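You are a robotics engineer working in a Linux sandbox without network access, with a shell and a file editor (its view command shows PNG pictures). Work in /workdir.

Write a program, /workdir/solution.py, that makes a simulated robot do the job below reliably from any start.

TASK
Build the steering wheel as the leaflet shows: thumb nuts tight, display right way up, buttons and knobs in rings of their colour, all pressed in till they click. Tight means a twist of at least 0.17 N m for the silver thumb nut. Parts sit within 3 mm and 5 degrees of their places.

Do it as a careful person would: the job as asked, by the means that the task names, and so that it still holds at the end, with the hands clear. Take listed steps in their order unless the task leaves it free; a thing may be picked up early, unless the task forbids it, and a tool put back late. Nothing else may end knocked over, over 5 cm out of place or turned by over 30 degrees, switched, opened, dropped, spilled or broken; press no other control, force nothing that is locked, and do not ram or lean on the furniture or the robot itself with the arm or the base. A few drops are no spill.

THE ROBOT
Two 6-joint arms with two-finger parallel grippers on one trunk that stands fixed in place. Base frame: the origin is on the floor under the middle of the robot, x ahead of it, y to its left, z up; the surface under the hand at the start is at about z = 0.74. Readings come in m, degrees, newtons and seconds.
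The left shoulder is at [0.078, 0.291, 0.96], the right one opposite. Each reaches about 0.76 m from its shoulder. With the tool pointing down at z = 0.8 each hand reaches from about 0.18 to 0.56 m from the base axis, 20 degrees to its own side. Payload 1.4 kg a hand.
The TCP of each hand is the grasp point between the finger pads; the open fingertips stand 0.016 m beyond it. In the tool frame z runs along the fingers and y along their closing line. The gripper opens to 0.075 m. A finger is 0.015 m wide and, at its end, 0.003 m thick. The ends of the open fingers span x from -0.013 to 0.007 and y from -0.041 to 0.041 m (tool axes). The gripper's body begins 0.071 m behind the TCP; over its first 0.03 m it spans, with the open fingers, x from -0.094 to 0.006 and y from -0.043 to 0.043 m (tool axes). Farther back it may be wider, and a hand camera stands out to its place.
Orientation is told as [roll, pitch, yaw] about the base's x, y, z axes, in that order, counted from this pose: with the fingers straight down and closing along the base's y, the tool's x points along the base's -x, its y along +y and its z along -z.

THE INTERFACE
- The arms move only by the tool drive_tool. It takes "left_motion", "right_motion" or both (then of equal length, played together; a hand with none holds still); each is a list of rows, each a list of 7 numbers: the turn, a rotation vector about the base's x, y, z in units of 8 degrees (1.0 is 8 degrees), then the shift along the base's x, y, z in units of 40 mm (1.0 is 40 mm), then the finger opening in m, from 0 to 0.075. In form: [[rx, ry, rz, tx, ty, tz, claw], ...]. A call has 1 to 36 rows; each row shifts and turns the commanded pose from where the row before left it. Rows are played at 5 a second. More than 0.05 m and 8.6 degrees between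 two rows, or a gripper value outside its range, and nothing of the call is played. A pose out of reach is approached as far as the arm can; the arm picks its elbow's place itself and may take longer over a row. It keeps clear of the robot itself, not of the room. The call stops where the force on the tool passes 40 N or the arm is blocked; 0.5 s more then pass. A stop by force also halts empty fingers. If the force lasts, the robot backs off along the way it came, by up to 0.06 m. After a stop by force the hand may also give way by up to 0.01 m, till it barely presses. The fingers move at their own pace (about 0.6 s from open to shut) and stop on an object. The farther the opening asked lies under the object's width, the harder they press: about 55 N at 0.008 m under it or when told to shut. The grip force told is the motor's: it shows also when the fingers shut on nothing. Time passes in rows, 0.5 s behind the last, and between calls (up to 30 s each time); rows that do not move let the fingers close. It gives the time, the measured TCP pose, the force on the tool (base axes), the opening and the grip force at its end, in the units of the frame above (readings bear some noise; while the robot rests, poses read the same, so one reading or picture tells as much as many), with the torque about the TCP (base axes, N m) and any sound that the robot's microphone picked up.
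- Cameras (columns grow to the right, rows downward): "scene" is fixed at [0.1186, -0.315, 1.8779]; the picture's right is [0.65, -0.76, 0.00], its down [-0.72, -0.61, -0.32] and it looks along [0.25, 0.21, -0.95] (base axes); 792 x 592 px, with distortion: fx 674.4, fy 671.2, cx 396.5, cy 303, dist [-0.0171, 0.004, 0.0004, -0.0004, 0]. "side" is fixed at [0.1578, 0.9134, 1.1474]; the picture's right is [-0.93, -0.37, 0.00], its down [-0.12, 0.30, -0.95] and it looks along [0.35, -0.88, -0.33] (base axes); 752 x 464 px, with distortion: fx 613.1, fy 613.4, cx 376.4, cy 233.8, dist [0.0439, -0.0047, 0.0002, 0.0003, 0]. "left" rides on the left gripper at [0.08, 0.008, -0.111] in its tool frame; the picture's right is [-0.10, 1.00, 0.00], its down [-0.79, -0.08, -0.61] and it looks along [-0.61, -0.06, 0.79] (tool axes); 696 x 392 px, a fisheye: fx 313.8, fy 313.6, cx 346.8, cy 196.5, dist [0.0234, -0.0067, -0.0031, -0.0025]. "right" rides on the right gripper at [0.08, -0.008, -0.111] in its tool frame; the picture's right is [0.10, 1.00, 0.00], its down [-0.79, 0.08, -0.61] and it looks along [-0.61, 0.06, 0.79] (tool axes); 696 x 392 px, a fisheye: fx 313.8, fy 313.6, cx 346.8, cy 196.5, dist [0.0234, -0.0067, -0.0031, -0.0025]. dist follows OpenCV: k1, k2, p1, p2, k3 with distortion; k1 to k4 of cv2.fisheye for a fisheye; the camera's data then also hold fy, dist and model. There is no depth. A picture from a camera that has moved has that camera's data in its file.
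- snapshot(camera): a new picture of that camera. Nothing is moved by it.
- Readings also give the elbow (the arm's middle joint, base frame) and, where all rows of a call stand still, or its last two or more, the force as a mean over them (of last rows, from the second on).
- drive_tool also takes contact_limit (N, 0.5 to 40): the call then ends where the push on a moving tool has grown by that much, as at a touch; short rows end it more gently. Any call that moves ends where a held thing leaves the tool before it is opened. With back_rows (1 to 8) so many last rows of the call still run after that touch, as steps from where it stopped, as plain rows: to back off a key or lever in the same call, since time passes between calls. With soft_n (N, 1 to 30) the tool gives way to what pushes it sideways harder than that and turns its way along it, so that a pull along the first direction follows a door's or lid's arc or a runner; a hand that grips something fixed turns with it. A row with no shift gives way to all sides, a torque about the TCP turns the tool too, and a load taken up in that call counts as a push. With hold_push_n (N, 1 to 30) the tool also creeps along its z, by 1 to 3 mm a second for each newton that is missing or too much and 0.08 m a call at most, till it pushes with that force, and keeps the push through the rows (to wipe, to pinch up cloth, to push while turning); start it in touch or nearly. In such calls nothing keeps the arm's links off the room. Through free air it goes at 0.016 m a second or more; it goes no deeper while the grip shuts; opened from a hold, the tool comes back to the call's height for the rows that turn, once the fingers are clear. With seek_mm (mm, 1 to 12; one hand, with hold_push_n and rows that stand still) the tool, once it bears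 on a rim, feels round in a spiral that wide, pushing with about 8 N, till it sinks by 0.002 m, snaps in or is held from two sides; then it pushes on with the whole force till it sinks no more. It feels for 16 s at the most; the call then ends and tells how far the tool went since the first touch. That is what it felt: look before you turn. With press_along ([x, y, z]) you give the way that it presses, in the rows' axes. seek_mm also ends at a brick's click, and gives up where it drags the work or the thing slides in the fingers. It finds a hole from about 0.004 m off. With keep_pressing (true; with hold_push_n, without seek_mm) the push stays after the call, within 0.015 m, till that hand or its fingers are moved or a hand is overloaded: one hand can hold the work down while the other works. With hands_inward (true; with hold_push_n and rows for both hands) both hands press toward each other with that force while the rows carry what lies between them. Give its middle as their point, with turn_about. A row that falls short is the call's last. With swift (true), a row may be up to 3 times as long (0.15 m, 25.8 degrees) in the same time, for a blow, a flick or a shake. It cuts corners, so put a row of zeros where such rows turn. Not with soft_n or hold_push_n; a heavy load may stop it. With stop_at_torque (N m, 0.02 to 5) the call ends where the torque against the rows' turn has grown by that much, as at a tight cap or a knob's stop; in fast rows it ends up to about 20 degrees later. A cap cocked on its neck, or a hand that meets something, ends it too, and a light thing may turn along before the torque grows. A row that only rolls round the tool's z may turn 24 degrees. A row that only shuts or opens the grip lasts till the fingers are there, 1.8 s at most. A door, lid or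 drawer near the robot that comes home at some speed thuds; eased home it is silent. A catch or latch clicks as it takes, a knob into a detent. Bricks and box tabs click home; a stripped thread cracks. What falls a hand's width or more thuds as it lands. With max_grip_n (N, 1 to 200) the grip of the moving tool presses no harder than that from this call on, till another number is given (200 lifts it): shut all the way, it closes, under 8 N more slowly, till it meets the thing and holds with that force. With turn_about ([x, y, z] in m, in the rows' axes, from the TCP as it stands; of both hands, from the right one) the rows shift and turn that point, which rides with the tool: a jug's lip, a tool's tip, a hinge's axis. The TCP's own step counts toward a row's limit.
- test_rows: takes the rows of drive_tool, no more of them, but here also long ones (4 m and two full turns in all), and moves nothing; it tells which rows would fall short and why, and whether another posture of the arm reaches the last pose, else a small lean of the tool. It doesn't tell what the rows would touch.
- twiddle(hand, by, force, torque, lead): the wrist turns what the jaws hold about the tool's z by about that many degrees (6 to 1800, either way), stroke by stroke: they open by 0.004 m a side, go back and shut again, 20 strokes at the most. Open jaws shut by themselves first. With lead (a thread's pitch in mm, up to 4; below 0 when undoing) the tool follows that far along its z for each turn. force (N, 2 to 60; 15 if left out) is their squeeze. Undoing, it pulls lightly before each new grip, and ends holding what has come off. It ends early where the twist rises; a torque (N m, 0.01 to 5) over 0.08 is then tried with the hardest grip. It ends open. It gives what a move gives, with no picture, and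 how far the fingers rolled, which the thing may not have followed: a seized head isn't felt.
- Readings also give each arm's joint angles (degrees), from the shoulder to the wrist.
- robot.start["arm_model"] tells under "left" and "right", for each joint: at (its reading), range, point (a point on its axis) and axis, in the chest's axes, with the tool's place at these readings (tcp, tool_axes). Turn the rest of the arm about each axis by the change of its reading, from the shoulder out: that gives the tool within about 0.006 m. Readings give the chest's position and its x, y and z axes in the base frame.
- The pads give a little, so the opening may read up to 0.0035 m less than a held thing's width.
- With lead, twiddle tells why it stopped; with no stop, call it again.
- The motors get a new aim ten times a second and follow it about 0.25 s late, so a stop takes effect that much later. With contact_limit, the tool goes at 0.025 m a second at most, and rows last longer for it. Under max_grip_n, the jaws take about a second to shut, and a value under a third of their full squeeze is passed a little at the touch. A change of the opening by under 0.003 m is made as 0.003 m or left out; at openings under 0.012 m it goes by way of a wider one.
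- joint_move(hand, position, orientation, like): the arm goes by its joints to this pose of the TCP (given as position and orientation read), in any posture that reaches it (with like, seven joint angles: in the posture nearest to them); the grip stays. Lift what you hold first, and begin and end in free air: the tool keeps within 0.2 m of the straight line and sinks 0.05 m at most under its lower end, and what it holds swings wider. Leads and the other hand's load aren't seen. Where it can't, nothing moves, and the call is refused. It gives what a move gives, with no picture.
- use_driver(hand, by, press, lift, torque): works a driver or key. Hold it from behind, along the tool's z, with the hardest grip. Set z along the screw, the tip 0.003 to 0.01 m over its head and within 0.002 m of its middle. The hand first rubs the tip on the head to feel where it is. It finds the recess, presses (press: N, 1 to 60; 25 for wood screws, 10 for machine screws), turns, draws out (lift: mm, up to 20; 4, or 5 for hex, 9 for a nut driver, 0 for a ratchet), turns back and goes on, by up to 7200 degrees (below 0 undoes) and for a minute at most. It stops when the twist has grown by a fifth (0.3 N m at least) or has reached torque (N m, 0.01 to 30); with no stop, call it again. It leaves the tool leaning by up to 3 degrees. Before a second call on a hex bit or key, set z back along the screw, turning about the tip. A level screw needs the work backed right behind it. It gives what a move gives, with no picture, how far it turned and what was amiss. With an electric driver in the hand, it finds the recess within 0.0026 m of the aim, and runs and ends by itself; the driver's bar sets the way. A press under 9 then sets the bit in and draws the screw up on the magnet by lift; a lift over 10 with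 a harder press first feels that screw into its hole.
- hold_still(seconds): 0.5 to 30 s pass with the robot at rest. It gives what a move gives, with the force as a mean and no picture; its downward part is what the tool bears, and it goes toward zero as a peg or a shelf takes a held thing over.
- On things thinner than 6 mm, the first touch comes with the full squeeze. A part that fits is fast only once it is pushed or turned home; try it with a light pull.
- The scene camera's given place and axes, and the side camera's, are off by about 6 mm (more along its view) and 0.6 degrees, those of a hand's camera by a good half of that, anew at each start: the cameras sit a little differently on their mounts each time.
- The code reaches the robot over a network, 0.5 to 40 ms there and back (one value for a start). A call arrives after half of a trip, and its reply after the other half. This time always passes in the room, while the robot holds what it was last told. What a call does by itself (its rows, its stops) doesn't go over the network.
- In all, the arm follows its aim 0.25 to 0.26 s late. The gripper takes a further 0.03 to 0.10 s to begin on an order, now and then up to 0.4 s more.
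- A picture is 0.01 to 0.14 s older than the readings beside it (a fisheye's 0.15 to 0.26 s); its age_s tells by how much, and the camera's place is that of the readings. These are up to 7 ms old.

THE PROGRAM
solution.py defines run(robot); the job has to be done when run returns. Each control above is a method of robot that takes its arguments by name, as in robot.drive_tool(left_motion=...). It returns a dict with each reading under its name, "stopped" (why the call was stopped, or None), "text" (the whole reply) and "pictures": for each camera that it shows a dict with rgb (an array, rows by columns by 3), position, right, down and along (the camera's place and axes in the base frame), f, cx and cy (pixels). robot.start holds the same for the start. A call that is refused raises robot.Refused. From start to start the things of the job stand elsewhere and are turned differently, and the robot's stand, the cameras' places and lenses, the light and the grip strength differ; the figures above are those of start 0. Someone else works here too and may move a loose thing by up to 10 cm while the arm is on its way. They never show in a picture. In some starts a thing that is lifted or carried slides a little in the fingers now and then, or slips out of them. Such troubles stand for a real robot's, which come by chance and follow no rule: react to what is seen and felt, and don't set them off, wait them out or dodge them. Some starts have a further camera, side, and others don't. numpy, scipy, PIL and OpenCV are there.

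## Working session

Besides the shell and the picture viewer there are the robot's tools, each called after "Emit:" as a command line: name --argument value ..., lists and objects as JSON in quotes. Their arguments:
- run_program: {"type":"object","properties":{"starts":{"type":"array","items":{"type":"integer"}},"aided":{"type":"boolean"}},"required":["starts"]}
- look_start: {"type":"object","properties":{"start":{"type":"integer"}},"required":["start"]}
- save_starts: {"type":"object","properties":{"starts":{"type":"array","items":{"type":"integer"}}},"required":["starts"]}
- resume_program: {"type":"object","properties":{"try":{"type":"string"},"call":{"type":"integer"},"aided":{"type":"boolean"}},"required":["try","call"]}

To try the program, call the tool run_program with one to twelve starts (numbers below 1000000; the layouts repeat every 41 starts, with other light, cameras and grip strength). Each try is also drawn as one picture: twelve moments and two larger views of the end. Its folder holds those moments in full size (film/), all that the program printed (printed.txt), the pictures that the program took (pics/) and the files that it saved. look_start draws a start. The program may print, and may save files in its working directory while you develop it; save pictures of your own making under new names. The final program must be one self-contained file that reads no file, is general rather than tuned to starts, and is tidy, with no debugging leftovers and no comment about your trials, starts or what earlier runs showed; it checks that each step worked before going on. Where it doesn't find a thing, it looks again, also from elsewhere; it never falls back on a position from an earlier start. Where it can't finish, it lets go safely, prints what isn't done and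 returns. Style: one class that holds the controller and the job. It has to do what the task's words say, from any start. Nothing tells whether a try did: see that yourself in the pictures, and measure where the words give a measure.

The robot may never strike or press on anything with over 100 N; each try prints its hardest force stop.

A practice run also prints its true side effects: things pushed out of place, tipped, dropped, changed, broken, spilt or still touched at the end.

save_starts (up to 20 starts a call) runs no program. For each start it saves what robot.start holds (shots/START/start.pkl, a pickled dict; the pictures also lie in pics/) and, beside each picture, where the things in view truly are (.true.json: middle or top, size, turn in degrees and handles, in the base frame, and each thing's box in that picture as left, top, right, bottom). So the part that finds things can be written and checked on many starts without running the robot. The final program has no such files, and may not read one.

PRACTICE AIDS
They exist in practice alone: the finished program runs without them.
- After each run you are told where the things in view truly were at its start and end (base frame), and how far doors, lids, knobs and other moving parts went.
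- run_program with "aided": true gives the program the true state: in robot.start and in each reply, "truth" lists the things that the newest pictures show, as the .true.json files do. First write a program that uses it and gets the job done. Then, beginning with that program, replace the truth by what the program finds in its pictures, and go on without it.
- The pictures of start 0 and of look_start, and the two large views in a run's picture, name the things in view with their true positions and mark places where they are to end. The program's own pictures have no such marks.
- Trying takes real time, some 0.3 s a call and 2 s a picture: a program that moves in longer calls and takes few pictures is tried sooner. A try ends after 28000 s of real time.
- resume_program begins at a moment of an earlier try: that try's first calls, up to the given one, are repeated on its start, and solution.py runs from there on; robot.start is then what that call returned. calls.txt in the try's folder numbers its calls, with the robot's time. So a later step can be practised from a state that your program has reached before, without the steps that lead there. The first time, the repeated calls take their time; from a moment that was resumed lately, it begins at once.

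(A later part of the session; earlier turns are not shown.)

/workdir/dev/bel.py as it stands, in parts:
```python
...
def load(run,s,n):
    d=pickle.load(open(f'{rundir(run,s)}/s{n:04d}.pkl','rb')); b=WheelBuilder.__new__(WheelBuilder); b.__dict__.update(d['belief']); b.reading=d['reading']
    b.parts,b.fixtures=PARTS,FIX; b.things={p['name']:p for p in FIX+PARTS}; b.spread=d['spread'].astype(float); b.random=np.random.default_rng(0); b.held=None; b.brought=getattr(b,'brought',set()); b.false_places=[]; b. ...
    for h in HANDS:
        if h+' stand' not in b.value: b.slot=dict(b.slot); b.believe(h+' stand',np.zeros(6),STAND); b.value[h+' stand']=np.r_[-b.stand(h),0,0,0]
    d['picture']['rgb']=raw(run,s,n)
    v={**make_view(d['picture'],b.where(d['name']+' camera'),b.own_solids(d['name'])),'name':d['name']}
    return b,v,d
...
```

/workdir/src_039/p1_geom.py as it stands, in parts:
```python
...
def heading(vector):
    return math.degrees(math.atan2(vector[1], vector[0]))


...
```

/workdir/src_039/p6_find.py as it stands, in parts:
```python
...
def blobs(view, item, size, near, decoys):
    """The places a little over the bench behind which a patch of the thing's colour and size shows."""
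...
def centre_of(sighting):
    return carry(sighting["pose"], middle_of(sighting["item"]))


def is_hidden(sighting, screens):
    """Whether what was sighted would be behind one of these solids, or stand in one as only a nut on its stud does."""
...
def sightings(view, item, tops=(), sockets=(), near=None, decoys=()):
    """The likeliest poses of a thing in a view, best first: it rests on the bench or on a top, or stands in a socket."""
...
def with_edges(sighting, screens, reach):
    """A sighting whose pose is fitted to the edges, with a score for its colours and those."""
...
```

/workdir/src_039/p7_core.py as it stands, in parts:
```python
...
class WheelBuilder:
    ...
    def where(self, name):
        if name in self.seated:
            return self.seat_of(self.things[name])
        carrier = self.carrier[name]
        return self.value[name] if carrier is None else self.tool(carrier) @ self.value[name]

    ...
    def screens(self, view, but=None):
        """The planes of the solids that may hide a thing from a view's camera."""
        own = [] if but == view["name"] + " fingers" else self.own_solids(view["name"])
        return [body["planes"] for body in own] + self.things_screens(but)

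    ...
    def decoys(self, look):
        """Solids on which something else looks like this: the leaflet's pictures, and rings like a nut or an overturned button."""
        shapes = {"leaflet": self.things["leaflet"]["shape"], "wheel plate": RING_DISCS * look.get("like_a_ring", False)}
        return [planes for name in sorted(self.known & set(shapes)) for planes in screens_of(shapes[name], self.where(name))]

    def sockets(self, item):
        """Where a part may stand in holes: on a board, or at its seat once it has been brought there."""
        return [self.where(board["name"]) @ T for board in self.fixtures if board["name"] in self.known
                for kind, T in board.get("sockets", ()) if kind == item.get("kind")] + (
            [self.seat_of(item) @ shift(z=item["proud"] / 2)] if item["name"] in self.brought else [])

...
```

View /workdir/v/a.png

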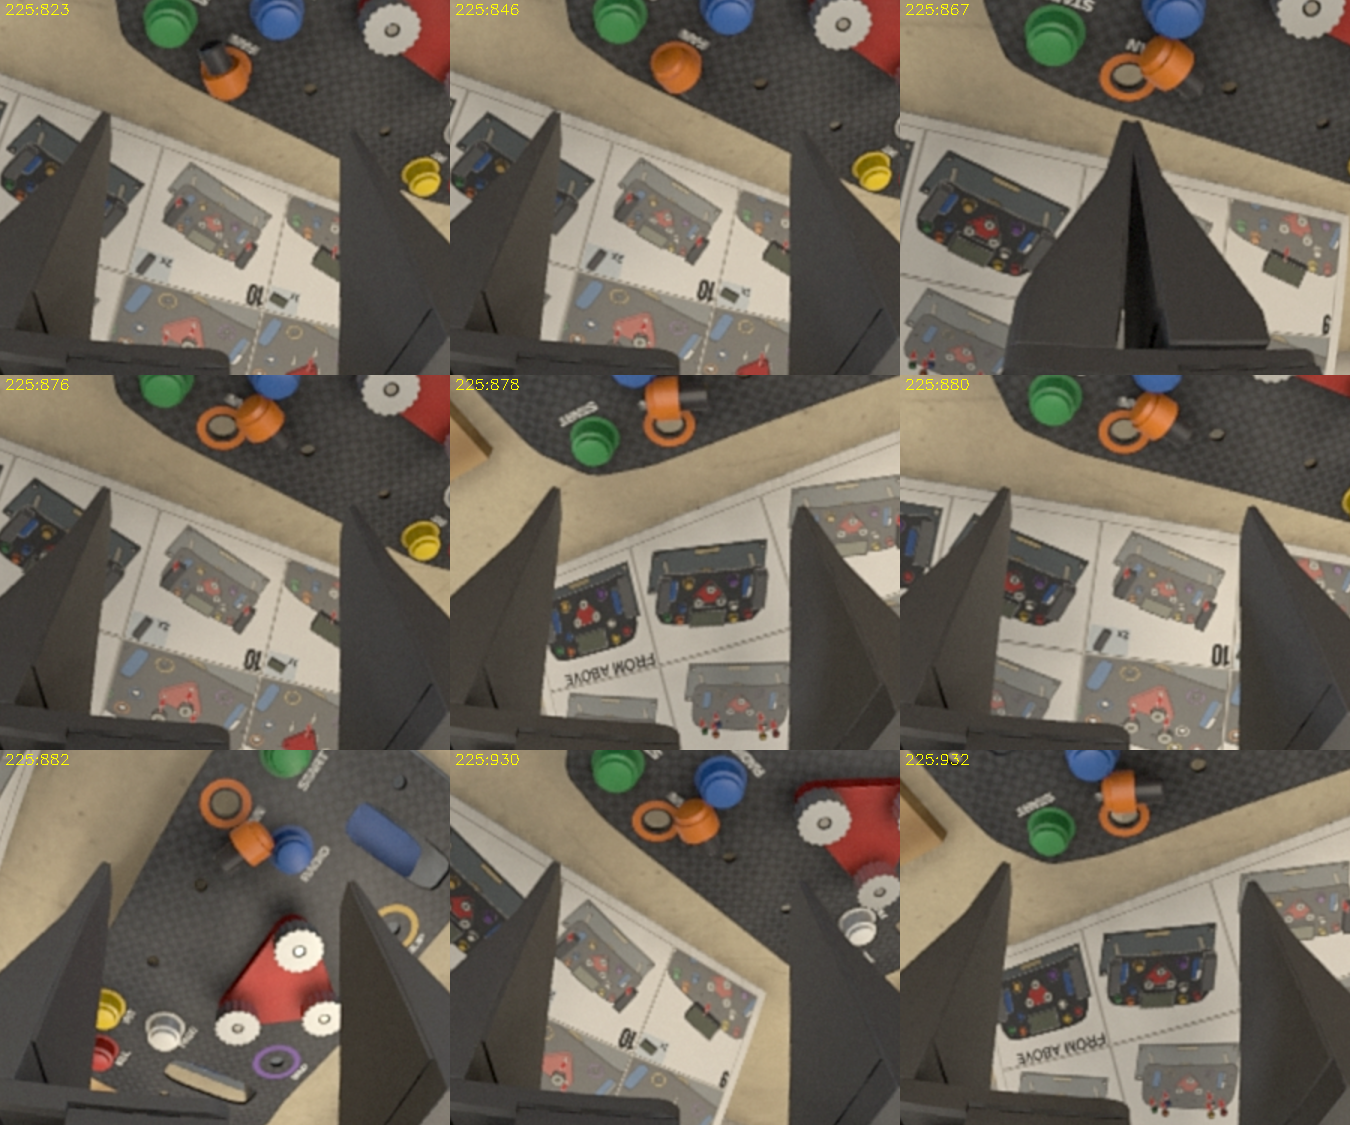

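```bash
cd /workdir; cat src/p6_find.py; cat dev/t2.py
```

```text
# ---------------------------------------------------------------- finding things by their colours
# A tint is the logarithm of brightness, of red over green and of green over blue, less those of the bench.

TINT_AXES = np.array([[1 / 3, 1, 0], [1 / 3, -1, 1], [1 / 3, 0, -1]], np.float32)
TINTS = {"bench": ((-0.1, 0, 0), (0.35, 0.04, 0.06)), "wood": ((-0.2, 0.17, 0.22), (0.3, 0.07, 0.1)),
         "white": ((0.12, -0.075, -0.17), (0.3, 0.05, 0.07)), "grey": ((-0.6, -0.14, -0.28), (0.3, 0.08, 0.12)),
         "black": ((-1.1, -0.07, -0.19), (0.3, 0.08, 0.12)), "screen": ((0, -0.2, -0.06), (0.35, 0.06, 0.09)),
         "red": ((-0.75, 0.95, -0.08), (0.35, 0.25, 0.15)), "yellow": ((-0.5, 0.14, 0.88), (0.35, 0.1, 0.25)),
         "green": ((-0.68, -0.69, 0.33), (0.35, 0.25, 0.2)),
         "orange": ((-0.53, 0.51, 0.44), (0.35, 0.14, 0.18)), "blue": ((-0.57, -0.45, -0.73), (0.35, 0.16, 0.2)),
         "purple": ((-0.59, 0.38, -0.95), (0.35, 0.18, 0.28))}
IN_SOCKET, LEANING, SOCKET_ODDS = -1, -2, 1.25
GRID_STEP = 3 * MM
GRID = np.stack(np.meshgrid(np.arange(-0.05, 0.95, GRID_STEP), np.arange(-0.9, 0.7, GRID_STEP), [TABLE]), -1)[:, :, 0]


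def seen_at(view, image, points):
    """What an image of the view holds at these points of the room."""
    return sample(image, to_pixels(view["picture"], carry(inverse(view["camera"]), points)))


def tints_of(view):
    tints = np.log(view["image"] + 0.03) @ TINT_AXES
    points = GRID[40:-60:4, 70:-60:4]
    samples = seen_at(view, tints, points).reshape(-1, 3)
    areas = seen_at(view, view["open"], points).ravel() / np.linalg.norm(points.reshape(-1, 3) - view["camera"][:3, 3], axis=1) ** 3
    bench = np.array([-0.55, 0.13, 0.3])
    for width in (2.0, 1.5, 1.0, 0.7, 0.5, 0.5):
        weights = areas * np.exp(-0.5 * (((samples - bench) / (width * np.array([0.3, 0.04, 0.06]))) ** 2).sum(1)) + 1e-30
        bench = weights @ samples / weights.sum()
    return tints - bench.astype(np.float32)


def colours_of(view):
    """For each colour, an image of how surely each pixel shows it."""
    if "colours" not in view:
        tints = tints_of(view)
        likeness = {name: np.exp(-0.5 * (((tints - mean) / width) ** 2).sum(2)) for name, (mean, width) in TINTS.items()}
        total = sum(likeness.values()) + 0.01
        maps = {name: (view["open"] * image / total).astype(np.float32) for name, image in likeness.items()}
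        maps["dark"] = np.clip(-2.5 * tints[..., 0] - 0.6, 0, 1) * (maps["grey"] + maps["black"] + maps["bench"] + maps["white"])
        maps["paper"] = maps["white"] + maps["grey"] / 2
        maps["rubber"] = maps["grey"] + maps["black"]
        maps["slate"] = maps["rubber"] * np.clip((cv2.GaussianBlur(tints[..., 0], (0, 0), 1.0) + 0.88) / 0.15, 0, 1)
        golden = np.clip((cv2.GaussianBlur(tints[..., 1], (0, 0), 1.0) - 0.09) / 0.06, 0, 1) / 2
        maps["gold"], maps["yellow"] = maps["yellow"] * (0.5 + golden), maps["yellow"] * (1 - golden)
        view["colours"] = maps
    return view["colours"]


def paint_score(view, item, poses, floors, grounds):
    """How well a view shows a thing's colours at these poses, on floors of these heights and colours."""
    def project(points, frames=poses):
        points = carry(frames, points)
        return to_pixels(view["picture"], carry(inverse(view["camera"]), points)), points[..., 2] > floors[:, None]

    colours, matching, seen, whole = colours_of(view), 0.0, 1e-6, 1e-6
    for points, colour, weight in item["paint"]:
        pixels, showing = project(points)
        weights = showing * weight / len(points)
        matching += (sample(colours[colour], pixels) * weights).sum(1)
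        seen, whole = seen + (sample(view["open"], pixels) * weights).sum(1), whole + weights.sum(1)
    pixels, _ = project(item["halo"], facing(item, poses, view["camera"][:3, 3]))
    around, ground = sample(view["open"], pixels).sum(1) + 1e-6, sample(colours["bench"], pixels).sum(1)
    for colour in set(grounds) - {"bench"}:
        ground += sample(colours[colour], pixels).sum(1) * (grounds == colour)
    spill = sample(colours[item["paint"][0][1]], pixels).sum(1) / around
    in_sight = np.minimum(np.minimum(seen / whole, around / pixels.shape[1]) / 0.55, 1.0)
    return (matching / seen - spill) * np.minimum(0.5 + ground / around, 1.0) * in_sight ** 0.7


def pins_shown(view, item, T):
    """How plainly a long part's dark pins show where they would at this pose, from 0 to 1."""
    points = np.array([(side * item["pins"], 0, z) for side in (1, -1) for z in (-1.5, -3.5, -5.5, -7.5)]) * MM
    pin, *beside = np.log(seen_at(view, view["image"], carry(T @ shift(np.array([0, -8, 8]) * MM), points)).mean(-1) + 0.03)
    shows = ~hidden(carry(inverse(T), view["camera"][:3, 3]), points, item["shape"][0]["planes"], 0.0)
    return np.clip(((np.minimum(*beside) - pin) * shows).reshape(2, -1).max(1).min() / 0.25, 0, 1)


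def stem_shown(view, item, T, ground):
    """From -1 to 1, whether a knob's stem shows where it would at this pose: before its cap, or dark on a light ground."""
    eye, points, cap = carry(inverse(T), view["camera"][:3, 3]), ball(2.2, 0) * (1, 1, 1.4) - 4 * MM * UP, item["shape"][0]["planes"]
    colour, dark = (seen_at(view, colours_of(view)[name], carry(T, points)) for name in (item["paint"][0][1], "dark"))
    signs = np.where(hidden(eye, 2 * points - eye, cap, 0.0), 1 - 2 * colour, (dark - 0.4) * (ground in ("bench", "wood")))
    return (signs * ~hidden(eye, points, cap, 0.0)).mean()


def bench_top(view):
    """The cells of the grid that lie well within the bench's outline in a view of all of it."""
    bench = cv2.morphologyEx((seen_at(view, colours_of(view)["bench"], GRID) > 0.5).astype(np.uint8), cv2.MORPH_OPEN, np.ones((5, 5)))
    top = cv2.fillConvexPoly(np.zeros_like(bench), cv2.convexHull(np.argwhere(bench)[:, ::-1].astype(np.int32)), 1) if bench.any() else bench
    return cv2.erode(top, np.ones((9, 9)))


def in_line_with(view, points, decoys):
    """Whether the lines of sight through these points meet one of the decoys on their way down to the bench."""
    eye = view["camera"][:3, 3]
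    ends = eye + (points - eye) * np.clip((TABLE + 0.012 - eye[2]) / (points[:, 2:] - eye[2]), 1.0, 3.0)
    return np.any([hidden(eye, ends, planes, 0.0) for planes in decoys] + [np.zeros(len(points), bool)], axis=0)


def blobs(view, item, size, near, decoys):
    """The places a little over the bench behind which a patch of the thing's colour and size shows."""
    points, cells = GRID + 0.012 * UP, size / GRID_STEP
    flat = seen_at(view, colours_of(view)[item["paint"][0][1]], points)
    flat = cv2.morphologyEx(flat, cv2.MORPH_TOPHAT, np.ones((int(1.8 * cells) | 1,) * 2))
    strength = cv2.GaussianBlur(flat, (0, 0), 0.35 * cells) - cv2.GaussianBlur(flat, (0, 0), 0.9 * cells)
    peaks = (strength >= cv2.dilate(strength, np.ones((int(cells) | 1,) * 2))) & (strength > 0.04)
    if near is not None:
        peaks &= np.linalg.norm(points[..., :2] - near[0][:2], axis=2) < near[1] + size
    if view["name"] == "scene":
        strength *= np.maximum(bench_top(view), 0.0 if "seat" in item else 0.4)
    places = points[peaks & (strength > 0)][np.argsort(-strength[peaks & (strength > 0)])]
    return places[~in_line_with(view, places, decoys)][:12]


def top_under(point, tops):
    """The height and the colour of what lies under a point."""
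    found = [(T[2, 3] + height * MM, colour) for T, (outline, height, colour) in tops
             if cv2.pointPolygonTest(outline.astype(np.float32), tuple(carry(inverse(T), point)[:2] / MM), False) >= 0]
    return max(found, default=(TABLE, "bench"))


def centre_of(sighting):
    return carry(sighting["pose"], middle_of(sighting["item"]))


def is_hidden(sighting, screens):
    """Whether what was sighted would be behind one of these solids, or stand in one as only a nut on its stud does."""
    if sighting["rest"] == IN_SOCKET and sighting["item"]["kind"] == "nut":
        return False
    eye, centre = sighting["view"]["camera"][:3, 3], centre_of(sighting)
    points = np.array([np.r_[centre, 1], np.r_[centre[:2], sighting["floor"] + 4 * MM, 1]])
    return any(hidden(eye, centre[None], planes, 0.0)[0] or (planes @ points.T).max(0).min() < 1.5 * MM for planes in screens)


def first_guesses(view, item, places, tops):
    """A thing in all its rests and turns on the lines of sight to these places: pose, floor, its colour, and rest."""
    eye, guesses = view["camera"][:3, 3], []
    for place, (rest, resting) in itertools.product(places, enumerate(item["rests"])):
        centre = carry(resting, middle_of(item))
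        yaws = (heading(eye - place),) if is_round(item) and abs(resting[2, 2]) > 0.99 else ANY_TURN
        for floor in {TABLE, *(T[2, 3] + top[1] * MM for T, top in tops)}:
            point = eye + (place - eye) * (floor + centre[2] - eye[2]) / (place[2] - eye[2])
            height, ground = top_under(point, tops)
            if height == floor and ground in item.get("seen_on", (ground,)):
                guesses += [(shift(*point[:2], floor) @ spin("z", yaw) @ shift(*-centre[:2]) @ resting,
                             floor, item.get("ground", ground), rest) for yaw in yaws]
    return guesses


def sightings(view, item, tops=(), sockets=(), near=None, decoys=()):
    """The likeliest poses of a thing in a view, best first: it rests on the bench or on a top, or stands in a socket."""
    middle, size = middle_of(item), np.linalg.norm(item["halo"] - item["halo"].mean(0), axis=1).mean()
    guesses = first_guesses(view, item, blobs(view, item, size, near, decoys), tops)
    guesses += [(T, T[2, 3], top_under(T[:3, 3], tops)[1], IN_SOCKET) for T in sockets]
    if not guesses:
        return []
    poses, floors, grounds, rests = (np.array(column) for column in zip(*guesses))
    axes = np.concatenate([np.zeros((1, 3)), np.eye(3), -np.eye(3)])
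    rounds = [(np.array(list(itertools.product(np.linspace(-0.7, 0.7, 5 if size > 0.06 else 0), np.linspace(-0.7, 0.7, 5), [0]))
                        + [(0, 0, 0)]), 0.1)]
    rounds += [(axes * stride, min(0.04 / stride, 0.7)) for stride in np.geomspace(0.25, 0.02, 16)]
    for (moves, alike), keep in zip(rounds, np.geomspace(240, 30, len(rounds)).astype(int)):
        tried = np.repeat(poses[:, None], len(moves), axis=1)
        pivots, free = poses[:, :3, :3] @ middle, (rests != IN_SOCKET) | (moves.max() < 0.06)
        across = unit((poses[:, :3, 1] - poses[:, :3, 2] / 100) * (1, 1, 0))
        for index, (x, y, yaw) in enumerate(moves):
            twist = turn(UP * yaw)
            tried[free, index, :3, :3] = twist @ poses[free, :3, :3]
            tried[free, index, :3, 3] += (pivots - pivots @ twist.T + size * (x * np.cross(across, UP) + y * across))[free]
        scores = paint_score(view, item, tried.reshape(-1, 4, 4), floors.repeat(len(moves)), grounds.repeat(len(moves)))
        scores = scores.reshape(len(poses), -1) * np.array(item["odds"] + [SOCKET_ODDS])[rests, None]
        order = np.argsort(-scores.max(1))[:2 * keep]
        poses, scores = tried[order, scores.argmax(1)[order]], scores.max(1)[order]
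        floors, grounds, rests = floors[order], grounds[order], rests[order]
        centres = poses[:, :3, :3] @ middle + poses[:, :3, 3]
        same = (np.linalg.norm(centres[:, None] - centres, axis=2) < size / 3) & (rests[:, None] == rests)
        same &= np.einsum("aij,bij->ab", poses[:, :3, :3], poses[:, :3, :3]) > 1 + 2 * math.cos(alike)
        order = np.flatnonzero(~np.tril(same, -1).any(1))[:keep]
        poses, scores, floors, grounds, rests = poses[order], scores[order], floors[order], grounds[order], rests[order]
    scores *= (rests == IN_SOCKET) | ~in_line_with(view, carry(poses, [middle])[:, 0], decoys * ("seat" in item))
    return [{"item": item, "view": view, "pose": T, "paint": score, "rest": rest, "floor": floor, "ground": ground}
            for T, score, rest, floor, ground in zip(poses, scores, rests, floors, grounds) if score > 0.25]


def leaning(sighting, random):
    """The same sighting as the colours show it best if the thing leans on something."""
    view, item, poses = sighting["view"], sighting["item"], sighting["pose"][None]
    corners, floors, grounds = corners_of(item["shape"]), np.full(300, sighting["floor"]), np.full(300, sighting["ground"])
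    strides = np.r_[np.linalg.norm(corners, axis=1).max() * np.array([0.12, 0.12, 0]), 0.25, 0.25, 0.15]
    for scale in np.geomspace(1, 0.06, 18):
        poses = np.array([nudge(T, random.normal(0, scale, 6) * strides) for T in np.resize(poses, (300, 4, 4))])
        rays = poses[:, :3, 3] - view["camera"][:3, 3]
        rises = np.maximum(floors - lowest(poses, corners), random.normal(0, 0.015 * scale, 300))
        poses[:, :3, 3] += rays * (rises / rays[:, 2])[:, None]
        scores = paint_score(view, item, poses, floors, grounds)
        poses = poses[np.argsort(-scores)[:20]]
    return {**sighting, "pose": poses[0], "paint": 0.9 * scores.max(), "rest": LEANING}


def with_edges(sighting, screens, reach):
    """A sighting whose pose is fitted to the edges, with a score for its colours and those."""
    view, item, tilt = sighting["view"], sighting["item"], 4 if sighting["rest"] == LEANING else 0.1
    fit = fit_shape(view, item["shape"], sighting["pose"], spread_of(3, 3, tilt, tilt, tilt, 4), screens, reach)
    edges = 0.5 + 0.5 * min(fit["share"], 1.0)
    if is_long(item):
        edges *= edges * (1 + 0.35 * pins_shown(view, item, fit["pose"]))
    elif item.get("kind") == "knob":
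        edges *= 1 + 0.5 * stem_shown(view, item, fit["pose"], sighting["ground"])
    if is_round(item) and sighting["ground"] == "black" and sighting["rest"] != IN_SOCKET:
        edges *= min(edges, 1.0)
    return {**sighting, **fit, "score": sighting["paint"] * edges}
from bel import *
import sys
run,s,a,z,name=sys.argv[1],int(sys.argv[2]),int(sys.argv[3]),int(sys.argv[4]),sys.argv[5]
P=np.array([float(x) for x in sys.argv[6].split(',')])/1e3
ims=[]
for n in sorted(picmap(rundir(run,s))):
    if not a<=n<=z: continue
    b,v,d=load(run,s,n); b.known=set(b.known)-{name}; item=b.things[name]; b.lost={name}
    px=to_pixels(v['picture'],carry(inverse(v['camera']),P))
    if not in_picture(v['picture'],px): continue
    c=b.candidates(v,item)
    print(n,d['name'][0],' | '.join('%s%d %.2f p%.2f e%.2f %s'%('r' if o['item'] is item else 'B',o['rest'],o['score'],o['paint'],o['share'],'TRUE t%.0f z%.0f'%(math.degrees(math.acos(min(1,o['pose'][2,2]))),o['pose'][2,3]*1e3) if np.linalg.norm(carry(o['pose'],middle_of(item))-P)<.02 else tuple((centre_of(o)*1e3).round().astype(int).tolist())) for o in sorted(c,key=lambda o:-o['score'])[:3]))
    k=int(sys.argv[7]) if len(sys.argv)>7 else 80
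    im=cv2.getRectSubPix(v['picture']['rgb'],(k,k),tuple(map(float,px))); im=cv2.resize((255*(im/255.)**.7).astype(np.uint8),(240,240),interpolation=cv2.INTER_CUBIC); cv2.putText(im,str(n),(4,14),0,.5,(255,255,0)); ims.append(im)
save(ims,6)
```

```bash
cd /workdir/dev; cat bel.py; cat > t9.py <<'E'
from bel import *
import sys
run,s,name=sys.argv[1],int(sys.argv[2]),sys.argv[3]
P=np.array([float(x) for x in sys.argv[4].split(',')])/1e3
for n in map(int,sys.argv[5:]):
    b,v,d=load(run,s,n); b.known=set(b.known)-{name}; item=b.things[name]
    v['camera']=b.where(v['name']+' camera')
    tops=b.tops(item); screens=b.screens(v,name)
    print(n,'lost',name in b.lost,'fp',[(p*1e3).round() for p in b.false_places])
    print('  blobs',(blobs(v,item,np.linalg.norm(item["halo"] - item["halo"].mean(0), axis=1).mean(),(P,0.13),b.decoys(item))*1e3).round().tolist())
    for o in sightings(v,item,tops,b.sockets(item),(P,0.13),b.decoys(item))[:8]:
        h=is_hidden(o,screens); o=with_edges(o,screens,10)
        print('   r%d p%.2f e%.2f s%.2f hid %d'%(o['rest'],o['paint'],o['share'],o['score'],h),(centre_of(o)*1e3).round(),'t%.0f'%math.degrees(math.acos(min(1,o['pose'][2,2]))),'y%.0f'%heading(o['pose'][:3,2]))
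E
python t9.py 039 225 "orange button" 493,-199,811 823 846 876 878 880 882 930 932
```

```text
from core import *
import os,functools
PARTS=make_parts(); FIX=make_fixtures()
@functools.lru_cache(None)
def picmap(d):
    a=sorted(int(os.path.basename(f)[1:5]) for f in glob.glob(d+'/s[0-9]*.pkl'))
    b=sorted((int(os.path.basename(f).split('_')[0]),f) for f in glob.glob(d+'/pics/*.png') if not os.path.basename(f).startswith('000_'))
    return dict(zip(a,[f for _,f in b[len(b)-len(a):]]))
def rundir(run,s): return glob.glob(f'/workdir/runs/*{run}_start{s}')[0]
def raw(run,s,n): return cv2.imread(picmap(rundir(run,s))[n])[:,:,::-1].copy()
def load(run,s,n):
    d=pickle.load(open(f'{rundir(run,s)}/s{n:04d}.pkl','rb')); b=WheelBuilder.__new__(WheelBuilder); b.__dict__.update(d['belief']); b.reading=d['reading']
    b.parts,b.fixtures=PARTS,FIX; b.things={p['name']:p for p in FIX+PARTS}; b.spread=d['spread'].astype(float); b.random=np.random.default_rng(0); b.held=None; b.brought=getattr(b,'brought',set()); b.false_places=[]; b.lost=getattr(b,'lost',set()); b.failed_holds={n:[] for n in b.things}; b.overturned=set(); b.misfits=set()
    for h in HANDS:
        if h+' stand' not in b.value: b.slot=dict(b.slot); b.believe(h+' stand',np.zeros(6),STAND); b.value[h+' stand']=np.r_[-b.stand(h),0,0,0]
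    d['picture']['rgb']=raw(run,s,n)
    v={**make_view(d['picture'],b.where(d['name']+' camera'),b.own_solids(d['name'])),'name':d['name']}
    return b,v,d
def rect(v,T,x0,x1,y0,y1,k=3):
    X,Y=np.meshgrid(np.arange(x0,x1,1/k),np.arange(y1,y0,-1/k))
    P=carry(T,np.stack([X,Y,0*X],-1)*MM); px=to_pixels(v['picture'],carry(inverse(v['camera']),P))
    return cv2.remap(v['picture']['rgb'],px[...,0].astype(np.float32),px[...,1].astype(np.float32),cv2.INTER_CUBIC)
def grid(im,x0,x1,y0,y1,k=3,step=20):
    im=im.copy()
    for x in range(int(np.ceil(x0/step))*step,x1,step): cv2.line(im,(int((x-x0)*k),0),(int((x-x0)*k),8),(255,255,0)); cv2.putText(im,str(x),(int((x-x0)*k)-10,20),0,.35,(255,255,0))
    for y in range(int(np.ceil(y0/step))*step,y1,step): cv2.line(im,(0,int((y1-y)*k)),(8,int((y1-y)*k)),(255,255,0)); cv2.putText(im,str(y),(10,int((y1-y)*k)+4),0,.35,(255,255,0))
    return im
def save(ims,cols=3):
    h=max(i.shape[0] for i in ims); w=max(i.shape[1] for i in ims); ims=[np.pad(i,((0,h-i.shape[0]),(0,w-i.shape[1]),(0,0))) for i in ims]; cols=min(cols,len(ims))
    ims+=[0*ims[0]]*(-len(ims)%cols); cv2.imwrite('/workdir/v/a.png',np.vstack([np.hstack(ims[i:i+cols]) for i in range(0,len(ims),cols)])[:,:,::-1])
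def crop(im,x0,y0,x1,y1,z,g=.6): return cv2.resize((255*(im[y0:y1,x0:x1]/255.)**g).astype(np.uint8),None,fx=z,fy=z,interpolation=cv2.INTER_CUBIC)
823 lost False fp []
  blobs [[550.0, -183.0, 752.0]]
   r1 p0.87 e0.52 s0.50 hid 0 [ 508. -212.  813.] t73 y-88
   r0 p0.83 e0.41 s0.41 hid 0 [ 512. -211.  811.] t90 y-23
   r0 p0.82 e0.71 s0.60 hid 0 [ 512. -208.  811.] t90 y51
   r0 p0.81 e0.49 s0.45 hid 0 [ 511. -211.  811.] t90 y-110
   r1 p0.81 e0.60 s0.52 hid 0 [ 512. -208.  813.] t73 y54
   r1 p0.77 e0.41 s0.38 hid 0 [ 508. -210.  813.] t73 y125
   r0 p0.75 e0.40 s0.37 hid 0 [ 510. -207.  811.] t90 y111
   r1 p0.72 e0.25 s0.28 hid 0 [ 506. -204.  813.] t73 y-21
846 lost False fp []
  blobs [[547.0, -186.0, 752.0]]
   r-1 p0.92 e0.84 s0.85 hid 0 [ 510. -209.  809.] t0 y-12
   r0 p0.83 e0.42 s0.42 hid 0 [ 509. -209.  811.] t90 y126
   r0 p0.82 e0.62 s0.54 hid 0 [ 509. -211.  811.] t90 y-91
   r1 p0.82 e0.61 s0.53 hid 0 [ 507. -213.  813.] t73 y-66
   r0 p0.80 e0.67 s0.56 hid 0 [ 509. -211.  811.] t90 y-121
   r1 p0.76 e0.58 s0.47 hid 0 [ 507. -209.  813.] t73 y134
   r0 p0.74 e0.48 s0.41 hid 0 [ 510. -211.  811.] t90 y-38
   r1 p0.66 e0.48 s0.36 hid 0 [ 507. -211.  813.] t73 y54
876 lost False fp []
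  blobs [[526.0, -177.0, 752.0], [550.0, -198.0, 752.0]]
   r1 p0.79 e0.52 s0.46 hid 0 [ 494. -205.  813.] t73 y-58
   r0 p0.78 e0.62 s0.51 hid 0 [ 494. -205.  811.] t90 y-113
   r0 p0.78 e0.26 s0.31 hid 0 [ 492. -203.  811.] t90 y-44
   r1 p0.76 e0.60 s0.49 hid 0 [ 494. -204.  813.] t73 y71
   r1 p0.65 e0.67 s0.45 hid 0 [ 492. -205.  813.] t73 y-173
   r0 p0.64 e0.54 s0.38 hid 0 [ 495. -204.  811.] t90 y65
   r0 p0.60 e0.47 s0.33 hid 0 [ 494. -204.  811.] t90 y139
   r0 p0.57 e0.40 s0.28 hid 0 [ 506. -214.  811.] t90 y133
878 lost False fp []
  blobs [[523.0, -222.0, 752.0], [550.0, -228.0, 752.0], [493.0, -333.0, 752.0]]
   r1 p0.77 e0.42 s0.39 hid 0 [ 495. -203.  813.] t73 y-43
   r1 p0.76 e0.48 s0.41 hid 0 [ 494. -201.  813.] t73 y76
   r0 p0.76 e0.39 s0.36 hid 0 [ 495. -203.  811.] t90 y-69
   r0 p0.74 e0.54 s0.44 hid 0 [ 494. -203.  811.] t90 y69
   r0 p0.73 e0.43 s0.38 hid 0 [ 493. -205.  811.] t90 y-136
   r1 p0.71 e0.39 s0.34 hid 0 [ 493. -202.  813.] t73 y-137
   r1 p0.68 e0.54 s0.41 hid 0 [ 493. -204.  813.] t73 y-114
   r0 p0.59 e0.49 s0.33 hid 0 [ 506. -209.  811.] t90 y-86
880 lost False fp []
  blobs [[529.0, -189.0, 752.0], [556.0, -204.0, 752.0], [493.0, -336.0, 752.0]]
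   r0 p0.78 e0.59 s0.49 hid 0 [ 494. -205.  811.] t90 y-109
   r1 p0.77 e0.38 s0.36 hid 0 [ 494. -204.  813.] t73 y-57
   r0 p0.76 e0.41 s0.37 hid 0 [ 496. -205.  811.] t90 y-30
   r1 p0.70 e0.55 s0.42 hid 0 [ 495. -202.  813.] t73 y74
   r0 p0.69 e0.49 s0.38 hid 0 [ 494. -204.  811.] t90 y63
   r0 p0.55 e0.42 s0.28 hid 0 [ 506. -212.  811.] t90 y130
   r0 p0.55 e0.61 s0.35 hid 0 [ 494. -204.  811.] t90 y146
   r1 p0.53 e0.63 s0.36 hid 0 [ 493. -204.  813.] t73 y158
882 lost False fp []
  blobs [[481.0, -189.0, 752.0], [514.0, -204.0, 752.0]]
   r0 p0.79 e0.48 s0.43 hid 0 [ 495. -202.  811.] t90 y79
   r1 p0.74 e0.55 s0.45 hid 0 [ 495. -204.  813.] t73 y-123
   r0 p0.74 e0.43 s0.38 hid 0 [ 496. -203.  811.] t90 y-55
   r1 p0.73 e0.58 s0.45 hid 0 [ 496. -203.  813.] t73 y70
   r0 p0.72 e0.46 s0.39 hid 0 [ 498. -206.  811.] t90 y-116
   r0 p0.67 e0.45 s0.35 hid 0 [ 494. -203.  811.] t90 y-154
   r1 p0.66 e0.51 s0.37 hid 0 [ 496. -204.  813.] t73 y-55
   r0 p0.62 e0.29 s0.26 hid 0 [ 498. -206.  811.] t90 y154
930 lost True fp []
  blobs [[523.0, -168.0, 752.0], [547.0, -189.0, 752.0]]
   r0 p0.82 e0.57 s0.50 hid 0 [ 493. -204.  811.] t90 y-111
   r1 p0.79 e0.59 s0.50 hid 0 [ 494. -204.  813.] t73 y-39
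   r0 p0.75 e0.40 s0.37 hid 0 [ 494. -203.  811.] t90 y-48
   r1 p0.69 e0.67 s0.48 hid 0 [ 492. -204.  813.] t73 y-154
   r1 p0.69 e0.57 s0.42 hid 0 [ 494. -201.  813.] t73 y65
   r1 p0.66 e0.21 s0.24 hid 0 [ 497. -194.  813.] t73 y-117
   r1 p0.65 e0.63 s0.43 hid 0 [ 492. -202.  813.] t73 y146
   r0 p0.64 e0.49 s0.35 hid 0 [ 493. -202.  811.] t90 y134
932 lost True fp []
  blobs [[526.0, -219.0, 752.0], [553.0, -228.0, 752.0], [490.0, -330.0, 752.0]]
   r0 p0.76 e0.52 s0.44 hid 0 [ 493. -202.  811.] t90 y71
   r0 p0.75 e0.65 s0.51 hid 0 [ 493. -203.  811.] t90 y-112
   r1 p0.74 e0.52 s0.43 hid 0 [ 492. -203.  813.] t73 y-112
   r1 p0.68 e0.37 s0.32 hid 0 [ 494. -202.  813.] t73 y-57
   r1 p0.67 e0.43 s0.34 hid 0 [ 492. -202.  813.] t73 y67
   r1 p0.67 e0.42 s0.33 hid 0 [ 493. -199.  813.] t73 y95
   r0 p0.66 e0.41 s0.32 hid 0 [ 494. -203.  811.] t90 y-77
   r0 p0.64 e0.40 s0.31 hid 0 [ 505. -207.  811.] t90 y-83
```

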